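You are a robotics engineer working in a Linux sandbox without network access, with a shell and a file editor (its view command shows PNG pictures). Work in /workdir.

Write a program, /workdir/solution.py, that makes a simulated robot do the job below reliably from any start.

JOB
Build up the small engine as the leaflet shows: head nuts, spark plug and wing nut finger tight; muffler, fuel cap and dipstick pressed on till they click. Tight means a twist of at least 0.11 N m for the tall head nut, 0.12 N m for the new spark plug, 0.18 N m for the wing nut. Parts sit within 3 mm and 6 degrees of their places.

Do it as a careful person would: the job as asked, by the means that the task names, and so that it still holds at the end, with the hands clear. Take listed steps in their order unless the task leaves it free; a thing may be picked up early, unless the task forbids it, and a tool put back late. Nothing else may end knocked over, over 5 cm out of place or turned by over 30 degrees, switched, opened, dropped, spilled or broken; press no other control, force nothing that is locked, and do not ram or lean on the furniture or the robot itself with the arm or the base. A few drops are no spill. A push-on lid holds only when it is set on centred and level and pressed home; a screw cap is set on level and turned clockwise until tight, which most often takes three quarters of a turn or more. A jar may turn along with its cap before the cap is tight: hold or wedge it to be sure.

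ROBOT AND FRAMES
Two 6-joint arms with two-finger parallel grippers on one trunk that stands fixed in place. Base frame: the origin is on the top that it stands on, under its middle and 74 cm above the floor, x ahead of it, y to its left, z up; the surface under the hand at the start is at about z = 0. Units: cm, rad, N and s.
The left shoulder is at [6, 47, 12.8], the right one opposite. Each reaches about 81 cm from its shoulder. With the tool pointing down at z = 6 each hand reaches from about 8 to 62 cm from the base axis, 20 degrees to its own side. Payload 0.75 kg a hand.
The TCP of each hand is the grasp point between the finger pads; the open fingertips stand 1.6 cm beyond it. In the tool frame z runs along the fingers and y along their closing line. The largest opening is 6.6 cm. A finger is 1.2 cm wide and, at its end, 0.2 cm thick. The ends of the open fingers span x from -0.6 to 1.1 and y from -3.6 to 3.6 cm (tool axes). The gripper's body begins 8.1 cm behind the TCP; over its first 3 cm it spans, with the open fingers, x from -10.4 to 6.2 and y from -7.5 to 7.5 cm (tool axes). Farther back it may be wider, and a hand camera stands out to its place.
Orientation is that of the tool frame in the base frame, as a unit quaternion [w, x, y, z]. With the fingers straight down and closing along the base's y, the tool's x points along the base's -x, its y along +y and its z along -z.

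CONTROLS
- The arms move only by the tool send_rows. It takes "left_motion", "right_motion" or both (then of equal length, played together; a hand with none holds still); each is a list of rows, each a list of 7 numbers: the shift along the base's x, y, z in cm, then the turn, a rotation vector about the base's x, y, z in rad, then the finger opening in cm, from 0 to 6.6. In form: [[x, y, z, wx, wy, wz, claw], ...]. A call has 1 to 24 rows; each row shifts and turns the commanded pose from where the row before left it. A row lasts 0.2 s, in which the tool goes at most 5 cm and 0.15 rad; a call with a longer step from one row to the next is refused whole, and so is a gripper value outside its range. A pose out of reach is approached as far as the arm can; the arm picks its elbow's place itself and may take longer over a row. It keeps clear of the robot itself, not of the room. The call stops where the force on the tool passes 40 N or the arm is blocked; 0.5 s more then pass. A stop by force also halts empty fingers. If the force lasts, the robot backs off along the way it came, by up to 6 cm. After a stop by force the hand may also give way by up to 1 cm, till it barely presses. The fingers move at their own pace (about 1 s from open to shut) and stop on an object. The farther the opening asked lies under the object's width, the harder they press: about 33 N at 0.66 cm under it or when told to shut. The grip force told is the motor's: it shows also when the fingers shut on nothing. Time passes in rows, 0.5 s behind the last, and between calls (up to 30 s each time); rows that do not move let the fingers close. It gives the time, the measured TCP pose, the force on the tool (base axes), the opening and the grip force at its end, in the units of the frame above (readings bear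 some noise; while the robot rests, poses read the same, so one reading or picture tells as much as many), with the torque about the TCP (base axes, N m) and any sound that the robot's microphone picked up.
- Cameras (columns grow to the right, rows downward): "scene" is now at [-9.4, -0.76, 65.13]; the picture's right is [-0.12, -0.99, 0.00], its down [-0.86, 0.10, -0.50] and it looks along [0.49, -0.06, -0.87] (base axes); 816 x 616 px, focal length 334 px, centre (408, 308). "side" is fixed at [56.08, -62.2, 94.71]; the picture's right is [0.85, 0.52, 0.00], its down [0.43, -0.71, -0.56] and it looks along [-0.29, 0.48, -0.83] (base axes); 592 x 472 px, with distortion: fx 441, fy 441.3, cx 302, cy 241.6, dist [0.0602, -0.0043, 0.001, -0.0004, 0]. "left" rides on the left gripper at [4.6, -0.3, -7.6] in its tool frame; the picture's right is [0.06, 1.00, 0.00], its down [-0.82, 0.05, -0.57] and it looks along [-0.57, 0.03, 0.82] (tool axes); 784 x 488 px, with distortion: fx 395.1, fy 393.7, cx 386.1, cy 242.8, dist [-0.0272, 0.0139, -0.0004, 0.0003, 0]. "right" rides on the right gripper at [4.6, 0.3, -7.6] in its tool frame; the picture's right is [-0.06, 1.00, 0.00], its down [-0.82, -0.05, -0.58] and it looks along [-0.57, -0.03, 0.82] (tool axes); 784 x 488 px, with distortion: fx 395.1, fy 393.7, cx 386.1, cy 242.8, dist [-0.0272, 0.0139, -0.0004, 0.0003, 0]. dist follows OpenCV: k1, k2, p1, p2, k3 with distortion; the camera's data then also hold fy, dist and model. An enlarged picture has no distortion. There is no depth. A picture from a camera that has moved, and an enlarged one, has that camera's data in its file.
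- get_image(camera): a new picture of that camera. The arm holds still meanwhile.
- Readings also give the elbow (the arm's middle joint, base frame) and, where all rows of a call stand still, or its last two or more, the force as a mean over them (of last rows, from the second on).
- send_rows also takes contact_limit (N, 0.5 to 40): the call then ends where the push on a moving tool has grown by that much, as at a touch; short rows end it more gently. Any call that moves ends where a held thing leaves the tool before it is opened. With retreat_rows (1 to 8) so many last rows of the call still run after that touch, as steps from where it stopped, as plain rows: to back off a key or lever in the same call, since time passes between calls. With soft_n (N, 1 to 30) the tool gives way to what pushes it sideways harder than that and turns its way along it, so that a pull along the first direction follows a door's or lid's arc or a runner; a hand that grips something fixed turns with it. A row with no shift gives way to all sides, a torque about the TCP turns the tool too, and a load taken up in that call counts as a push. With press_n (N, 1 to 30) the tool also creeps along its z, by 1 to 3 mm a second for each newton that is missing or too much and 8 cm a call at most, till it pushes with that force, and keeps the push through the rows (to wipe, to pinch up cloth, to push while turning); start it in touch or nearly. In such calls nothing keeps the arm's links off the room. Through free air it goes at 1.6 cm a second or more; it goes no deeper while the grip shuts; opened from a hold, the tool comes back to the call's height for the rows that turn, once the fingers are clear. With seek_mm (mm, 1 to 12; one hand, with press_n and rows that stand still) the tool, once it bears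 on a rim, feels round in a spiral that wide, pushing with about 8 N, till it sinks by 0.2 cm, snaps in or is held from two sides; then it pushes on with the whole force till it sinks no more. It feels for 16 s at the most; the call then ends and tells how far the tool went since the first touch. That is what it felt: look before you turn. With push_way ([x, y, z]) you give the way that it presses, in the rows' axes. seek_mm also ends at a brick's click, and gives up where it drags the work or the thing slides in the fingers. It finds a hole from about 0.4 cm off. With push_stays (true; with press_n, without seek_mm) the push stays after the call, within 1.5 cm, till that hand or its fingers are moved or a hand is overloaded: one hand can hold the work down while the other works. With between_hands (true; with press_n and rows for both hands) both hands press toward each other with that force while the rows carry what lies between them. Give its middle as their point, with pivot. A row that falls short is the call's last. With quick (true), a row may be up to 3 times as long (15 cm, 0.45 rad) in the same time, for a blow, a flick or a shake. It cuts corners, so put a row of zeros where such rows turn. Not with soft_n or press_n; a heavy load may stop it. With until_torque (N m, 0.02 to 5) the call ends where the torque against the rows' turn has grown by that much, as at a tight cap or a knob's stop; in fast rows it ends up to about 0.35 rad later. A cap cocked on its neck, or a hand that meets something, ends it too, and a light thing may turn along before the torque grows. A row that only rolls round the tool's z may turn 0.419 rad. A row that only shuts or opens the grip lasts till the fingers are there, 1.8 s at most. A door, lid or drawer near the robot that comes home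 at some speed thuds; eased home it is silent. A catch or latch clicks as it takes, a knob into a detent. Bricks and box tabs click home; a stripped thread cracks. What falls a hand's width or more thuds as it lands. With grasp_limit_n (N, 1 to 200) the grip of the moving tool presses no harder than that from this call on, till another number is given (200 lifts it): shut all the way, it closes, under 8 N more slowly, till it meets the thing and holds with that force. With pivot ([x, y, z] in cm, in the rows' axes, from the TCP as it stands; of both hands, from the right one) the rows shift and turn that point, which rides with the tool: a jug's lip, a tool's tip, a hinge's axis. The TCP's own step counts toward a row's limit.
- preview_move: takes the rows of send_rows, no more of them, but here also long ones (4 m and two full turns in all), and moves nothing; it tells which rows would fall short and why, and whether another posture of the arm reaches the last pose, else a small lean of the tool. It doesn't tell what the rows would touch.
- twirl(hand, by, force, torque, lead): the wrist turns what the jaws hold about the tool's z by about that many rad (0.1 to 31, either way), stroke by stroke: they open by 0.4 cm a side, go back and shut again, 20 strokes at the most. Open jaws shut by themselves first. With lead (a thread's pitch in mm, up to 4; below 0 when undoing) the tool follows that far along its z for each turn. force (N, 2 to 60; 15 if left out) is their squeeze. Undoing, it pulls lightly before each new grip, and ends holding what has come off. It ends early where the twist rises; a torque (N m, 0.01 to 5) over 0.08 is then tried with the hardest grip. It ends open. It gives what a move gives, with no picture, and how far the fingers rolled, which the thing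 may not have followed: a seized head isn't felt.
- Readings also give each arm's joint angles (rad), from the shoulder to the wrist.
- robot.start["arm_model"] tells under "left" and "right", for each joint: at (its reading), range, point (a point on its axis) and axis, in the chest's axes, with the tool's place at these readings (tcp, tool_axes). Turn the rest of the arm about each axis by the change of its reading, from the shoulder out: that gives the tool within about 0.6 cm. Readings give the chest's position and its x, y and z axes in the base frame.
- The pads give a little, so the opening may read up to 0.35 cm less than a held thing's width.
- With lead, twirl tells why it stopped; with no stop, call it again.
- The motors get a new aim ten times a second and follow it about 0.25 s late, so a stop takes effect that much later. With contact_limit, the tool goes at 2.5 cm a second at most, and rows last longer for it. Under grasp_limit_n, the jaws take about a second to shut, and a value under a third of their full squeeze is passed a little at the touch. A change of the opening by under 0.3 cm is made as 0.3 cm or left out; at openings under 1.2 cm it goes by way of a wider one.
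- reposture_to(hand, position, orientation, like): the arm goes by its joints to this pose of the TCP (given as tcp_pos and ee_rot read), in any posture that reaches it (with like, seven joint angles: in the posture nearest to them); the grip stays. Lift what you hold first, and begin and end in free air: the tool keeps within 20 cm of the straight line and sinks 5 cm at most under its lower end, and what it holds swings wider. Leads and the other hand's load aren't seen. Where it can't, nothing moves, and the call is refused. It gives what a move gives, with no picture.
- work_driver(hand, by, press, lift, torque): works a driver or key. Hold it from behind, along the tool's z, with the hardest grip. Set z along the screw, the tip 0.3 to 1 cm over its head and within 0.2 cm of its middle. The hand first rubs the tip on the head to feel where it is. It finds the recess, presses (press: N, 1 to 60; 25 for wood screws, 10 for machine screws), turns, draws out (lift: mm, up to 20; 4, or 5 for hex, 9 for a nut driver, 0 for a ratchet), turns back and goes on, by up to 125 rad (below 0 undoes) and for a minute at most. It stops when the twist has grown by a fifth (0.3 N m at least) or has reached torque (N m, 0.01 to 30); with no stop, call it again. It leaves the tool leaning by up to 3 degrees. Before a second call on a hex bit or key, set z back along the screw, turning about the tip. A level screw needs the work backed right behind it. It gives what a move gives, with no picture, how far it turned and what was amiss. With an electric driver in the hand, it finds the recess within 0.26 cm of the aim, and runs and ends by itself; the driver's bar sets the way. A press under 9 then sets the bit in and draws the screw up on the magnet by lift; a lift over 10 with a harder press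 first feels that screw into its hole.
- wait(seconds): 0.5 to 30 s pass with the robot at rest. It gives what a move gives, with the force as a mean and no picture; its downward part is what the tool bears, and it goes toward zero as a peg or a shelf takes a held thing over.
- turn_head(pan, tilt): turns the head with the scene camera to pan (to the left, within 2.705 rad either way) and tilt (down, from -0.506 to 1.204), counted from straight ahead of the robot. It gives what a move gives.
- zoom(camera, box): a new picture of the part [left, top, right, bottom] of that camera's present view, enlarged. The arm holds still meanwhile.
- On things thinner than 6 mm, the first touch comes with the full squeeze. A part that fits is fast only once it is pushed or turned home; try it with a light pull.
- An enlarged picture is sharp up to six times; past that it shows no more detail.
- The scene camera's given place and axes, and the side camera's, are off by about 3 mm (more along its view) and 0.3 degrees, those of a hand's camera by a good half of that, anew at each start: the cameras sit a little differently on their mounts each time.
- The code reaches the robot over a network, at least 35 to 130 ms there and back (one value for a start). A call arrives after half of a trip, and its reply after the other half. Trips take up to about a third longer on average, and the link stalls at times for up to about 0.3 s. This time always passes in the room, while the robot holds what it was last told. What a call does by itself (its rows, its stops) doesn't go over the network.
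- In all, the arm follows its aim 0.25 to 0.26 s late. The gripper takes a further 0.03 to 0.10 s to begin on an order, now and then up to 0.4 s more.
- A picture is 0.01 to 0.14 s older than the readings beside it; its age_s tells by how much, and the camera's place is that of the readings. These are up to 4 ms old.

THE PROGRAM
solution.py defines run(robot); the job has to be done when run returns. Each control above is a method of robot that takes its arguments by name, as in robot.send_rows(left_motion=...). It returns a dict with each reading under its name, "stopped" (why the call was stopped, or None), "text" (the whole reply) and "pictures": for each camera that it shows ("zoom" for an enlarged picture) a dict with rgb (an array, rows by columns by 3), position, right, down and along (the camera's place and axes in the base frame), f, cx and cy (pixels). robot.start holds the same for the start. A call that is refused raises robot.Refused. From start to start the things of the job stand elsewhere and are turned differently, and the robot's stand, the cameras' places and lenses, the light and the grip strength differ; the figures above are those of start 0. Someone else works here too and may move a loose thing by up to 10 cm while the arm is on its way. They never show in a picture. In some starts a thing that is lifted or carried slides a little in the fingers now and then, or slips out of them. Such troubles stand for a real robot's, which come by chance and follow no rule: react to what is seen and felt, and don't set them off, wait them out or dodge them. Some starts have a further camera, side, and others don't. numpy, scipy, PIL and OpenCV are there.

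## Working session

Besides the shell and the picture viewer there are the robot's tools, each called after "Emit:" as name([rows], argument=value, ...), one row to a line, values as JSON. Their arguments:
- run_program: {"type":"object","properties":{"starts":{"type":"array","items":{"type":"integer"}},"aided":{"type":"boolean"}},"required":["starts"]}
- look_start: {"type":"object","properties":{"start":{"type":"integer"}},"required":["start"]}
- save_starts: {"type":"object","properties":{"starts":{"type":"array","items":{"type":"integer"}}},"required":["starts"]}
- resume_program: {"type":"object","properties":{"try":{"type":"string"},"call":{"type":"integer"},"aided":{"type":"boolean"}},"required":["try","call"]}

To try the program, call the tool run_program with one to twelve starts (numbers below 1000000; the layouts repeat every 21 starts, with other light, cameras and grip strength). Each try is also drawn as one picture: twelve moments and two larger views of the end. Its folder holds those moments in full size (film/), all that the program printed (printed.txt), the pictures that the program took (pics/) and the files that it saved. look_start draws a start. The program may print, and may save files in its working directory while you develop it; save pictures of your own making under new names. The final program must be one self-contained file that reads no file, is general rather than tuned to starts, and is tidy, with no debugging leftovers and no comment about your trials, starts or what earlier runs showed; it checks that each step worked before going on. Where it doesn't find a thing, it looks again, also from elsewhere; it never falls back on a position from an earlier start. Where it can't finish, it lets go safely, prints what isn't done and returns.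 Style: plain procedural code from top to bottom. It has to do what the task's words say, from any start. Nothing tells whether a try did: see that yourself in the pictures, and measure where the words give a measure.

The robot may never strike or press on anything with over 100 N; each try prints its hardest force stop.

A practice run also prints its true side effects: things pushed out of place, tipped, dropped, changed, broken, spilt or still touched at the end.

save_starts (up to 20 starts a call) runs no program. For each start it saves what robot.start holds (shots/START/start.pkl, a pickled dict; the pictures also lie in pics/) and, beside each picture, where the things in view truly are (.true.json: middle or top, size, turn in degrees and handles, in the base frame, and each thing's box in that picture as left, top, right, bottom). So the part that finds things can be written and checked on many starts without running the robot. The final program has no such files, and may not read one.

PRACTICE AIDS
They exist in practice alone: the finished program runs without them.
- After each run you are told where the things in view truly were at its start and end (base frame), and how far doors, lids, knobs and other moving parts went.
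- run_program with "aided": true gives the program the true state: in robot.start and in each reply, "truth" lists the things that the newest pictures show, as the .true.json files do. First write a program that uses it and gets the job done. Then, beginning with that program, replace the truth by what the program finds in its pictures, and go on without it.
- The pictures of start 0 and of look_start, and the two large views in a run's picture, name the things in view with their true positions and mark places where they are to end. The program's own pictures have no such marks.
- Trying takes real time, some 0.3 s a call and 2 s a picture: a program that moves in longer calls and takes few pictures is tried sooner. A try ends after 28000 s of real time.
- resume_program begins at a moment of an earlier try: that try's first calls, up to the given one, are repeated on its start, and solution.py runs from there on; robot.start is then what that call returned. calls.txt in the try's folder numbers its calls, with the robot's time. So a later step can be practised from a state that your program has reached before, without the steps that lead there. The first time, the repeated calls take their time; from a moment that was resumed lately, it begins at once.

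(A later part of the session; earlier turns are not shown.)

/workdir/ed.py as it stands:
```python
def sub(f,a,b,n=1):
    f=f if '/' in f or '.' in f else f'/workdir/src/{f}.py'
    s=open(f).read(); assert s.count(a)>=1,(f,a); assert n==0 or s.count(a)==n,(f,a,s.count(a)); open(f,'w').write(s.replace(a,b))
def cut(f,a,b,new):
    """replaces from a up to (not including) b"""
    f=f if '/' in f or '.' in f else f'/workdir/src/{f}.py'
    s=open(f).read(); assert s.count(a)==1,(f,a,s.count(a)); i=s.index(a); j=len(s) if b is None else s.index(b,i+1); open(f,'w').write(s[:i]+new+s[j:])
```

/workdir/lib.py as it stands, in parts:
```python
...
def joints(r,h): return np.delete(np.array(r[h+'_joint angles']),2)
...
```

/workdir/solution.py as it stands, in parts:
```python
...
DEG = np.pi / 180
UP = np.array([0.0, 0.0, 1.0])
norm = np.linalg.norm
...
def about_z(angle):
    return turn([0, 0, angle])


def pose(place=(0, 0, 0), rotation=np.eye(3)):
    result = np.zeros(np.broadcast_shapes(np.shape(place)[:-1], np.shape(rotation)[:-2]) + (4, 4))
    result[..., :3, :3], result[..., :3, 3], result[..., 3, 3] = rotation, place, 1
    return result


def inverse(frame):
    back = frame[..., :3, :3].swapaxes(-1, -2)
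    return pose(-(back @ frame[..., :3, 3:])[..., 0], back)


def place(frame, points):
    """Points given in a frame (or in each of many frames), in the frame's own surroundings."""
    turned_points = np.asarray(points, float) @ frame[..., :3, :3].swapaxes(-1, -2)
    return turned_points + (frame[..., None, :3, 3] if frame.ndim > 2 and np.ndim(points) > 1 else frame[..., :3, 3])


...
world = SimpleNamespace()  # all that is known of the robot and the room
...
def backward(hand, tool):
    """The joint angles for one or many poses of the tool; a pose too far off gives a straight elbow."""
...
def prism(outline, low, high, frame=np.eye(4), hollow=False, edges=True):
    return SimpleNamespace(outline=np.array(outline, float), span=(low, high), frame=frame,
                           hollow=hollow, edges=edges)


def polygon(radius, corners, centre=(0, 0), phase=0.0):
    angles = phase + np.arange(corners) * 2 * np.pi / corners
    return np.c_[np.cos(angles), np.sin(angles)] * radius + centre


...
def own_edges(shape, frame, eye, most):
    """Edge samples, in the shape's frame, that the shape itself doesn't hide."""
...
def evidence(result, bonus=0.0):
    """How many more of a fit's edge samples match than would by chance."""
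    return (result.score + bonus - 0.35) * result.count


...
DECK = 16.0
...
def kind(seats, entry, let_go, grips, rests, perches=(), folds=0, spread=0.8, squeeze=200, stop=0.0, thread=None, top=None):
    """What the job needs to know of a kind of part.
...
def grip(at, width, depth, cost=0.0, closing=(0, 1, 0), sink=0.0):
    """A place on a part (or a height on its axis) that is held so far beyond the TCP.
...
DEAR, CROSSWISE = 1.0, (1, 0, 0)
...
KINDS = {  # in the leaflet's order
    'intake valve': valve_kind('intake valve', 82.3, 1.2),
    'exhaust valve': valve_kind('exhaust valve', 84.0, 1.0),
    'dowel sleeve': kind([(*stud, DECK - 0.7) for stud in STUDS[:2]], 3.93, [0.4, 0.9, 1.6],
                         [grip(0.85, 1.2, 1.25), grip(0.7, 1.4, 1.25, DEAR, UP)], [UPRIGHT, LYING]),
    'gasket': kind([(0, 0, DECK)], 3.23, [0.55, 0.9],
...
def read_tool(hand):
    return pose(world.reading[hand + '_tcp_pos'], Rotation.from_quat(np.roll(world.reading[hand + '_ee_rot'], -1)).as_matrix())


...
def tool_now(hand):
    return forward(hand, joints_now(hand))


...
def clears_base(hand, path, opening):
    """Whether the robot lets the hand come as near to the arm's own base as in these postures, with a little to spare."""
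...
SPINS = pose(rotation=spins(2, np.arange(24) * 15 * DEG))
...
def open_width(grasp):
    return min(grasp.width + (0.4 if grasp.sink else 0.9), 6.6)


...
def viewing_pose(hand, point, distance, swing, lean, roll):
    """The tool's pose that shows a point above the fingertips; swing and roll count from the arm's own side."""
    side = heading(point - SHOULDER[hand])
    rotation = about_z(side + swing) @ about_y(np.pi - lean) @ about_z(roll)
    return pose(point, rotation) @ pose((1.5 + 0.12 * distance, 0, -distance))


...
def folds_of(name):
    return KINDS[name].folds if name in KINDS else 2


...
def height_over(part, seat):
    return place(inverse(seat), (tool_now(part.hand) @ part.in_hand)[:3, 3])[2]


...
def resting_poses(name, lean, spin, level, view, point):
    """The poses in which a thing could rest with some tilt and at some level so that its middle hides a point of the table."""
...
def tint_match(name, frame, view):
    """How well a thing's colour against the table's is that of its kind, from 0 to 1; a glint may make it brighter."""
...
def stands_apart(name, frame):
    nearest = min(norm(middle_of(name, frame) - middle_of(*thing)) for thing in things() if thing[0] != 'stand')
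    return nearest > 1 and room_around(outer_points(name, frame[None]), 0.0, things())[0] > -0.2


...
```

```bash
cd /workdir && cat build.py && sed -n 1,120p solution.py
```

```text
"""Concatenates src into the self-contained program."""
import glob,re,sys
s=''.join(open(f).read().strip('\n')+'\n\n\n' for f in sorted(glob.glob('/workdir/src/*.py'))).rstrip()+'\n'
s=re.sub(r'\n{4,}','\n\n\n',s)
open(sys.argv[1] if len(sys.argv)>1 else '/workdir/solution.py','w').write(s)
"""Builds up the small engine as its leaflet shows.

Every thing is described by a few simple solids. Their edges are fitted to the pictures, which tells
where the engine and the parts are, where the hands truly stand and how a part sits in the fingers.
The same solids serve to choose grasps and paths that touch nothing else. Units: cm, rad, N.
"""
from functools import lru_cache
from itertools import product
from types import SimpleNamespace

import cv2
import numpy as np
from scipy.ndimage import map_coordinates
from scipy.sparse.csgraph import dijkstra
from scipy.spatial import ConvexHull
from scipy.spatial.transform import Rotation

DEG = np.pi / 180
UP = np.array([0.0, 0.0, 1.0])
norm = np.linalg.norm


# ---------------------------------------------------------------- poses

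def turn(vector):
    return cv2.Rodrigues(np.asarray(vector, float))[0]


def turn_vector(rotation):
    return Rotation.from_matrix(rotation).as_rotvec()


def about_x(angle):
    return turn([angle, 0, 0])


def about_y(angle):
    return turn([0, angle, 0])


def about_z(angle):
    return turn([0, 0, angle])


def pose(place=(0, 0, 0), rotation=np.eye(3)):
    result = np.zeros(np.broadcast_shapes(np.shape(place)[:-1], np.shape(rotation)[:-2]) + (4, 4))
    result[..., :3, :3], result[..., :3, 3], result[..., 3, 3] = rotation, place, 1
    return result


def inverse(frame):
    back = frame[..., :3, :3].swapaxes(-1, -2)
    return pose(-(back @ frame[..., :3, 3:])[..., 0], back)


def place(frame, points):
    """Points given in a frame (or in each of many frames), in the frame's own surroundings."""
    turned_points = np.asarray(points, float) @ frame[..., :3, :3].swapaxes(-1, -2)
    return turned_points + (frame[..., None, :3, 3] if frame.ndim > 2 and np.ndim(points) > 1 else frame[..., :3, 3])


def shifted(frame, shift):
    return pose(frame[..., :3, 3] + shift, frame[..., :3, :3])


def backed(tool, distance):
    return tool @ pose(-UP * distance)


def turned(frame, vector, pivot):
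    rotation = turn(vector)
    return pose(pivot + rotation @ (frame[:3, 3] - pivot), rotation @ frame[:3, :3])


def difference(start, end):
    """The shift and the turn that lead from one pose to another."""
    return np.r_[end[:3, 3] - start[:3, 3], turn_vector(end[:3, :3] @ start[:3, :3].T)]


def unit(vectors):
    return vectors / np.maximum(norm(vectors, axis=-1, keepdims=True), 1e-9)


def wrapped(angle, period=2 * np.pi):
    return (angle + period / 2) % period - period / 2


def heading(vector):
    return np.arctan2(vector[1], vector[0])


def tilt(frame):
    return np.arccos(np.clip(frame[2, 2], -1, 1))


def along(direction, origin=(0, 0, 0)):
    """A frame whose z points along the direction."""
    direction = unit(np.asarray(direction, float))
    return pose(origin, about_z(heading(direction)) @ about_y(np.arccos(direction[2])))


# ---------------------------------------------------------------- the arms' geometry

HANDS = ('left', 'right')
SHOULDER = {'left': np.array([6.0, 47.0, 12.8]), 'right': np.array([6.0, -47.0, 12.8])}
UPPER_ARM, ELBOW_BEND, FOREARM, HAND = np.hypot(30, 5.955), np.arctan2(5.955, 30), 30.0, 19.97

world = SimpleNamespace()  # all that is known of the robot and the room
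FIRST_ERROR = {'scene': 4, 'left': 10, 'right': 25}  # where each one's errors begin in world.errors
ERROR_SPREADS = np.r_[1e3, 1e3, 0.1, 1.0,  # the engine's place and turn
                      0.3, 0.3, 0.5, [0.3 * DEG] * 3,  # the scene camera
                      ([0.02, 0.01, 0.012, 0.06, 0.04, 0.05] + [0.7, 0.7, 0.15] + [0.15] * 3 + [0.2 * DEG] * 3) * 2]  # each arm's joints, stand and camera


def joint_errors(hand):
    return world.errors[FIRST_ERROR[hand]:][:6]


def stand_error(hand):
    return world.errors[FIRST_ERROR[hand]:][6:9]
```

```bash
cd /workdir && awk '{print length}' solution.py | sort -n | tail -5; awk 'length>140' solution.py | wc -l; sed -n 1365,1392p solution.py; python3 - <<'E'
import ast,re
s=open('/workdir/solution.py').read()
t=ast.parse(s)
names=[n.name for n in t.body if isinstance(n,(ast.FunctionDef,ast.ClassDef))]
for n in t.body:
    if isinstance(n,ast.Assign):
        for x in ast.walk(n.targets[0]):
            if isinstance(x,ast.Name): names.append(x.id)
    if isinstance(n,(ast.Import,ast.ImportFrom)):
        names+= [a.asname or a.name for a in n.names]
for n in names:
    if len(re.findall(r'\b'+re.escape(n)+r'\b',s))<2: print('unused',n)
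import collections
print([k for k,v in collections.Counter(names).items() if v>1])
E
```

```text
146
147
149
154
155
15
    costs += goals.costs[index] + 1.5 * (tools[:, 2, 2] + 1) + np.where(over_table(tools, opening) > -0.3, 0, np.inf)
    return SimpleNamespace(tools=tools, costs=costs, joints=joints, index=index)


def odd_grasps(part):
    """Grasps a little askew that get at a part in a tight place, found by trial and error."""
    random, obstacles, frames, grasps = np.random.default_rng(len(world.tried)), things([part]), pick_frames(part), []
    for hand, hold in product(HANDS, KINDS[part.name].grips):
        square = np.array([grasp.tool for grasp in grasps_of(part.name) if grasp.at is hold.at])
        spin, choice = np.mgrid[:len(frames), :len(square)].reshape(2, -1)
        askew, best = np.zeros((len(spin), 3)), []
        for scatter in (0.8, 0.5, 0.3, 0.15):
            askew = (askew + random.normal(0, scatter, askew.shape)).clip(-1, 1)
            bent = pose(UP * hold.depth, Rotation.from_rotvec(askew * [0.2, 0.1, 0.4]).as_matrix())
            tools = square[choice] @ backed(bent, hold.depth)
            picks = pick_options(part, hand, hold, frames[spin] @ tools)
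            costs = picks.costs + room_cost(hand, picks.costs, picks.joints, [open_width(hold)], obstacles)
            order = np.argsort(costs + 0.4 * askew[picks.index, 2] ** 2)[:min(12, np.isfinite(costs).sum())]
            best = picks.index[order].repeat(10)
            if not len(best):
                break
            spin, choice, askew = spin[best], choice[best], askew[best]
        grasps += [SimpleNamespace(**{**vars(hold), 'cost': hold.cost + 0.8 * bend ** 2}, tool=tools[k])
                   for k, bend in zip(best[:30:10], askew[:30:10, 2])]
    return grasps


def plan_move(part, goals, more_grasps=()):
unused run
[]
```

```bash
cd /workdir && python3 - <<'E'
from ed import *
import glob
for f in glob.glob('src/*.py'):
    s=open(f).read()
    if 'found by trial and error' in s:
        open(f,'w').write(s.replace('found by trial and error','found by a random search'))
        print(f)
E
python3 build.py; awk 'length>135 {print NR": "$0}' solution.py
```

```text
src/i_grasps.py
112:                       ([0.02, 0.01, 0.012, 0.06, 0.04, 0.05] + [0.7, 0.7, 0.15] + [0.15] * 3 + [0.2 * DEG] * 3) * 2]  # each arm's joints, stand and camera
707:     'spark plug': [lathe([(0, 0), (0.6, 0), (0.69, 0.12), (0.69, 1.25), (0.97, 1.25), (0.97, 1.8), (0, 1.8)]), prism(polygon(1.205, 6), 1.7, 2.66),
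720:     'stand': [prism(oblong(-4.8, 4.8, y - 0.42, y + 0.42), 0, STAND_TOP) for y in (-1.8, 2.55)] + [prism(oblong(-0.8, 0.8, -1.8, 2.5), 0, 0.6)],
802:     'dipstick': kind([(*OIL_TUBE, 5.8)], 7.7, [0.5], [grip(8.8, 2.3, 0.9), grip(7.2, 1.16, 1.2, DEAR), grip(4.0, 0.38, 1.3, DEAR + 0.5)],
940:     starts = [turned(world.engine, view.frame[:3, 2] * angle, free.pivot) for angle in np.arange(-int(reach / 2), int(reach / 2) + 1) * 0.04]
1325:     return SimpleNamespace(frames=np.vstack(frames), costs=np.abs(heights - heights[0]), rises=kind.entry + 1.5 - heights, heights=heights,
1407:             while pick_costs.min() + put_costs.min() < best.cost and not clears_base(hand, picks.joints[pick_costs.argmin()], open_width(grasp)):
1470:     world.arms = {hand: SimpleNamespace(aim=None, bias=np.zeros(6), opening=6.6, mount=inverse(read_tool(hand)) @ world.lenses[hand].frame)
1506:         joints = backward(hand, viewing_pose(hand, place(world.engine, UP * DECK), distance, *np.array([swing * side, lean, roll * side]) * DEG))
1561:     return [resting_pose(name, spot, heading(frame[:3, 2]), lean, spin) for lean, spin in KINDS[name].poses if lean % 180 and folds_of(name) == 2]
1611:     if slid.score > result.score + 0.08 + 0.1 * (result.score > 0.5) and slid.count > 0.4 * result.count and evidence(slid) > evidence(result):
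1640:     starts = [shifted(seat, UP * height) @ pose(rotation=about_z(angle)) for height in np.arange(0, kind.entry + 0.3, 0.4) for angle in turns]
1735:             if height_over(part, seat) > highest or kind.folds == 1 and norm((place(tool_now(hand), foot) - place(goal, foot))[:2]) > 0.1:
1831:         tools = np.array([turned(frame @ gripping(hold), axis * lean, point) for frame in part.frame @ SPINS[::24 // (KINDS[part.name].folds or 8)]])
2026:             starts, reach = resting_poses(name, lean, spin, level, view, point), max(abs(radius - shape.size), 1.0) + max(0.25 * shape.size, 0.3)
2028:             if result.score > 0.42 and result.count > 0.6 * len(own_edges(shape, result.frame, eye, 500)) and stands_apart(name, result.frame):
2030:                 best = max(best, (result.score * covered ** 0.5 * tint_match(name, result.frame, view), name, result.frame), key=lambda option: option[0])
2054:                     if not found and norm(blob - point, axis=1).min() < radius + 0.5 and all(norm(centre - spot) > 0.7 for spot in unexplained):
2075:     leaning = [(15, spin) for spin in range(0, 360, 90)] if folds_of(name) == 1 else [(lean, 0) for lean in (20, 45, 68, 112, 135, 160)]
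2083:                     merit = (result.score - 0.2 - 0.04 * ((lean, spin) in leaning)) * min(shown, 1) ** 0.5 * tint_match(name, result.frame, view)
2160:     """How high a part, or a plate's highest corner, stands over its place, as the hand sees it from where it is or from a better place."""
```

```bash
cd /workdir && cp solution.py /tmp/before.py && python3 - <<'E'
import glob,re
reps=[
("                      ([0.02, 0.01, 0.012, 0.06, 0.04, 0.05] + [0.7, 0.7, 0.15] + [0.15] * 3 + [0.2 * DEG] * 3) * 2]  # each arm's joints, stand and camera",
 "                      ([0.02, 0.01, 0.012, 0.06, 0.04, 0.05]  # each arm's joints,\n                       + [0.7, 0.7, 0.15] + [0.15] * 3 + [0.2 * DEG] * 3) * 2]  # its stand and its camera"),
("(0.97, 1.8), (0, 1.8)]), prism(polygon(1.205, 6), 1.7, 2.66),","(0.97, 1.8), (0, 1.8)]),\n                   prism(polygon(1.205, 6), 1.7, 2.66),"),
("for y in (-1.8, 2.55)] + [prism(","for y in (-1.8, 2.55)]\n             + [prism("),
("7.7, [0.5], [grip(8.8","7.7, [0.5],\n                     [grip(8.8"),
("free.pivot) for angle in np.arange(-int(reach / 2)","free.pivot)\n              for angle in np.arange(-int(reach / 2)"),
("rises=kind.entry + 1.5 - heights, heights=heights,","rises=kind.entry + 1.5 - heights,\n                           heights=heights,"),
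("while pick_costs.min() + put_costs.min() < best.cost and not clears_base(hand, picks.joints[pick_costs.argmin()], open_width(grasp)):",
 "while (pick_costs.min() + put_costs.min() < best.cost\n                   and not clears_base(hand, picks.joints[pick_costs.argmin()], open_width(grasp))):"),
("opening=6.6, mount=inverse(read_tool(hand))","opening=6.6,\n                                        mount=inverse(read_tool(hand))"),
("        joints = backward(hand, viewing_pose(hand, place(world.engine, UP * DECK), distance, *np.array([swing * side, lean, roll * side]) * DEG))",
 "        joints = backward(hand, viewing_pose(hand, place(world.engine, UP * DECK), distance,\n                                             *np.array([swing * side, lean, roll * side]) * DEG))"),
("lean, spin) for lean, spin in KINDS[name].poses if lean % 180 and","lean, spin)\n            for lean, spin in KINDS[name].poses if lean % 180 and"),
("    if slid.score > result.score + 0.08 + 0.1 * (result.score > 0.5) and slid.count > 0.4 * result.count and evidence(slid) > evidence(result):",
 "    if (slid.score > result.score + 0.08 + 0.1 * (result.score > 0.5) and slid.count > 0.4 * result.count\n            and evidence(slid) > evidence(result)):"),
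("pose(rotation=about_z(angle)) for height in np.arange(0, kind.entry + 0.3","pose(rotation=about_z(angle))\n              for height in np.arange(0, kind.entry + 0.3"),
("            if height_over(part, seat) > highest or kind.folds == 1 and norm((place(tool_now(hand), foot) - place(goal, foot))[:2]) > 0.1:",
 "            if (height_over(part, seat) > highest\n                    or kind.folds == 1 and norm((place(tool_now(hand), foot) - place(goal, foot))[:2]) > 0.1):"),
("axis * lean, point) for frame in part.frame @ SPINS","axis * lean, point)\n                          for frame in part.frame @ SPINS"),
("            starts, reach = resting_poses(name, lean, spin, level, view, point), max(abs(radius - shape.size), 1.0) + max(0.25 * shape.size, 0.3)",
 "            starts = resting_poses(name, lean, spin, level, view, point)\n            reach = max(abs(radius - shape.size), 1.0) + max(0.25 * shape.size, 0.3)"),
("            if result.score > 0.42 and result.count > 0.6 * len(own_edges(shape, result.frame, eye, 500)) and stands_apart(name, result.frame):",
 "            if (result.score > 0.42 and result.count > 0.6 * len(own_edges(shape, result.frame, eye, 500))\n                    and stands_apart(name, result.frame)):"),
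("name, result.frame), key=lambda option: option[0])","name, result.frame),\n                           key=lambda option: option[0])"),
("                    if not found and norm(blob - point, axis=1).min() < radius + 0.5 and all(norm(centre - spot) > 0.7 for spot in unexplained):",
 "                    if (not found and norm(blob - point, axis=1).min() < radius + 0.5\n                            and all(norm(centre - spot) > 0.7 for spot in unexplained)):"),
("    leaning = [(15, spin) for spin in range(0, 360, 90)] if folds_of(name) == 1 else [(lean, 0) for lean in (20, 45, 68, 112, 135, 160)]",
 "    leaning = ([(15, spin) for spin in range(0, 360, 90)] if folds_of(name) == 1\n               else [(lean, 0) for lean in (20, 45, 68, 112, 135, 160)])"),
("                    merit = (result.score - 0.2 - 0.04 * ((lean, spin) in leaning)) * min(shown, 1) ** 0.5 * tint_match(name, result.frame, view)",
 "                    merit = ((result.score - 0.2 - 0.04 * ((lean, spin) in leaning)) * min(shown, 1) ** 0.5\n                             * tint_match(name, result.frame, view))"),
('''"""How high a part, or a plate's highest corner, stands over its place, as the hand sees it from where it is or from a better place."""''',
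 '''"""How high a part, or a plate's highest corner, stands over its place, seen from here or from a better spot."""'''),
]
for a,b in reps:
    n=0
    for f in glob.glob('src/*.py'):
        s=open(f).read()
        if a in s:
            n+=s.count(a); open(f,'w').write(s.replace(a,b))
    if n!=1: print(n,a[:60])
E
python3 build.py; awk 'length>135' solution.py | wc -l; python3 - <<'E'
import ast,difflib
a=ast.unparse(ast.parse(open('/tmp/before.py').read())).splitlines();b=ast.unparse(ast.parse(open('/workdir/solution.py').read())).splitlines()
print('\n'.join(l[:200] for l in difflib.unified_diff(a,b,n=0,lineterm='')))
E
grep -n -B1 -A3 "prism(polygon(1.205, 6)" solution.py; grep -n -A3 "rises=kind.entry + 1.5" solution.py
```

```text
0
--- 
+++ 
@@ -1631 +1631,2 @@
-            starts, reach = (resting_poses(name, lean, spin, level, view, point), max(abs(radius - shape.size), 1.0) + max(0.25 * shape.size, 0.3))
+            starts = resting_poses(name, lean, spin, level, view, point)
+            reach = max(abs(radius - shape.size), 1.0) + max(0.25 * shape.size, 0.3)
@@ -1754 +1755 @@
-    """How high a part, or a plate's highest corner, stands over its place, as the hand sees it from where it is or from a better place."""
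+    """How high a part, or a plate's highest corner, stands over its place, seen from here or from a better spot."""
708-    'spark plug': [lathe([(0, 0), (0.6, 0), (0.69, 0.12), (0.69, 1.25), (0.97, 1.25), (0.97, 1.8), (0, 1.8)]),
709:                   prism(polygon(1.205, 6), 1.7, 2.66),
710-                   lathe([(0, 2.5), (0.62, 2.5), (0.6, 6.02), (0.33, 6.3), (0.31, 7.0), (0.21, 7.2), (0, 7.2)])],
711-    'pan': [lathe([(0.32, 0), (2.9, 0), (2.9, 1.3), (2.75, 1.3), (2.75, 0.2), (0.32, 0.2)])],
712-    'element': [lathe([(1.4, 0), (2.55, 0), (2.55, 3.6), (1.4, 3.6)]), ring(2.53, 0.38), ring(2.53, 3.22)],
1330:    return SimpleNamespace(frames=np.vstack(frames), costs=np.abs(heights - heights[0]), rises=kind.entry + 1.5 - heights,
1331-                           heights=heights,
1332-                           dearest=DEAR)
1333-
```

```bash
cd /workdir && cat src/m_job.py
```

```text
# ---------------------------------------------------------------- the job

def look_at_seat(part):
    """Brings a hand's camera to a part's seat; gives the hand."""
    point, options = middle_of(part.name, world.engine @ part.seat), []
    for hand, distance, swing, lean in product(HANDS, (8, 11, 14), (-0.5, 0, 0.5), (0.15, 0.4)):
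        joints = backward(hand, viewing_pose(hand, point, distance, swing, lean, 0))
        tight = arm_room(hand, joints[None], 6.6, things())[0] < 1.5
        options.append((posture_cost(joints) + 0.01 * norm(point - SHOULDER[hand]) + 0.1 * distance + 100 * tight, hand, joints))
    _, hand, joints = min(options, key=lambda option: option[0])
    park(other(hand), watching=True)
    travel(hand, joints, 6.6)
    return hand


def height_on_seat(part, hand):
    """How high a part, or a plate's highest corner, stands over its place, seen from here or from a better spot."""
    height = sight_seated(part, hand)
    if height is None:
        height = sight_seated(part, look_at_seat(part))
    if height is None:
        lose(part, 'is not on its place')
    return height + 5 * tilt(part.frame) * (KINDS[part.name].folds == 1)


def find_on_seat(name, seat):
    """Looks whether a part has fallen into its place; the bare seat's edges make for a poorer fit, or for one too low."""
    part = new_part(name, world.engine @ seat)
    part.seat, part.seated = seat, True
    height = sight_seated(part, look_at_seat(part), 0.45)
    if height is not None and height > -0.12:
        world.parts.append(part)


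def parts_for(name, seat):
    return [part for part in world.parts if part.name == name and (part.seat is seat or not part.seated)]


def part_for(name, seat):
    """The part that is on this seat already, else the handiest loose one."""
    views = [] if parts_for(name, seat) else survey()
    if not parts_for(name, seat):
        find_on_seat(name, seat)
    if not parts_for(name, seat):
        find_fallen(name, views)
    parts = parts_for(name, seat)
    if not parts:
        world.ruled_out = []
        raise Trouble(f'the {name} is not to be found')
    for part in parts:
        part.seat = seat
    return min(parts, key=lambda part: -1 if part.seated or len(parts) == 1 else plan_move(part, goals_on_engine(name, seat)).cost)


def fit_on(name, seat):
    """Sets a part on its seat, fastens it and checks that it is down."""
    kind, part = KINDS[name], part_for(name, seat)
    height = height_on_seat(part, look_at_seat(part) if part.seated else bring(part))
    if height > kind.stop + 0.25 and not kind.top:
        height = height_on_seat(part, bring(part))
    if kind.thread:
        height = height_on_seat(part, screw_down(part))
    if kind.top and (not world.clicked if kind.stop else height > 0.2):
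        height = height_on_seat(part, press_home(part))
    if kind.top and kind.stop and not world.clicked:
        raise Trouble(f'the {name} has not clicked')
    if height > 0.25 + 0.3 * world.clicked:
        raise Trouble(f'the {name} stands too high')
    world.tried, world.clicked = [], False


def set_aside(part):
    """Sets a held part on a free spot of the table, else back where it was."""
    table = goals_on_table(part, goals_on_engine(part.name, part.seat))
    table.costs = table.costs.clip(max=10)
    put, goal = best_put(part, table)
    put_down(part, *((world.tried[-1], part.frame) if put is None else (put, table.frames[goal])))


def clear_hands():
    """Empties the hands safely and takes them out of the way."""
    for hand in HANDS:
        part = held_by(hand)
        if part and width_now(hand) > 0.2:
            set_aside(part)
        elif part:
            world.parts = [kept for kept in world.parts if kept is not part]
        if world.arms[hand].opening < width_now(hand) - 0.2:
            set_fingers(hand, width_now(hand) + 0.8)
        park(hand)


def persist(action, *arguments):
    """Does a step, starting over with clear hands after any trouble; tells whether it got done."""
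    for attempt in range(8):
        try:
            if attempt:
                clear_hands()
            action(*arguments)
            return True
        except (Trouble, world.robot.Refused) as trouble:
            print(f'trouble: {trouble}')
    return False


def get_ready():
    find_engine()
    find_leaflet()
    for hand in HANDS:
        calibrate_arm(hand)
    survey()


def run(robot):
    begin(robot)
    steps = [(name, seat) for name, kind in KINDS.items() for seat in kind.seats]
    if persist(get_ready):
        while steps and persist(fit_on, *steps[0]):
            steps.pop(0)
    persist(clear_hands)
    print('not done: ' + ', '.join(name for name, _ in steps) if steps else 'the engine is built')
```

```bash
cd /workdir && python3 - <<'E'
import glob
a="heights=heights,\n                           dearest=DEAR)"
for f in glob.glob('src/*.py'):
    s=open(f).read()
    if a in s:
        open(f,'w').write(s.replace(a,"heights=heights, dearest=DEAR)")); print(f)
E
python3 build.py && python3 -m py_compile solution.py && cp solution.py solution_053.py && rm -rf src_052 && cp -r src src_053
```

```text
src/i_grasps.py
```

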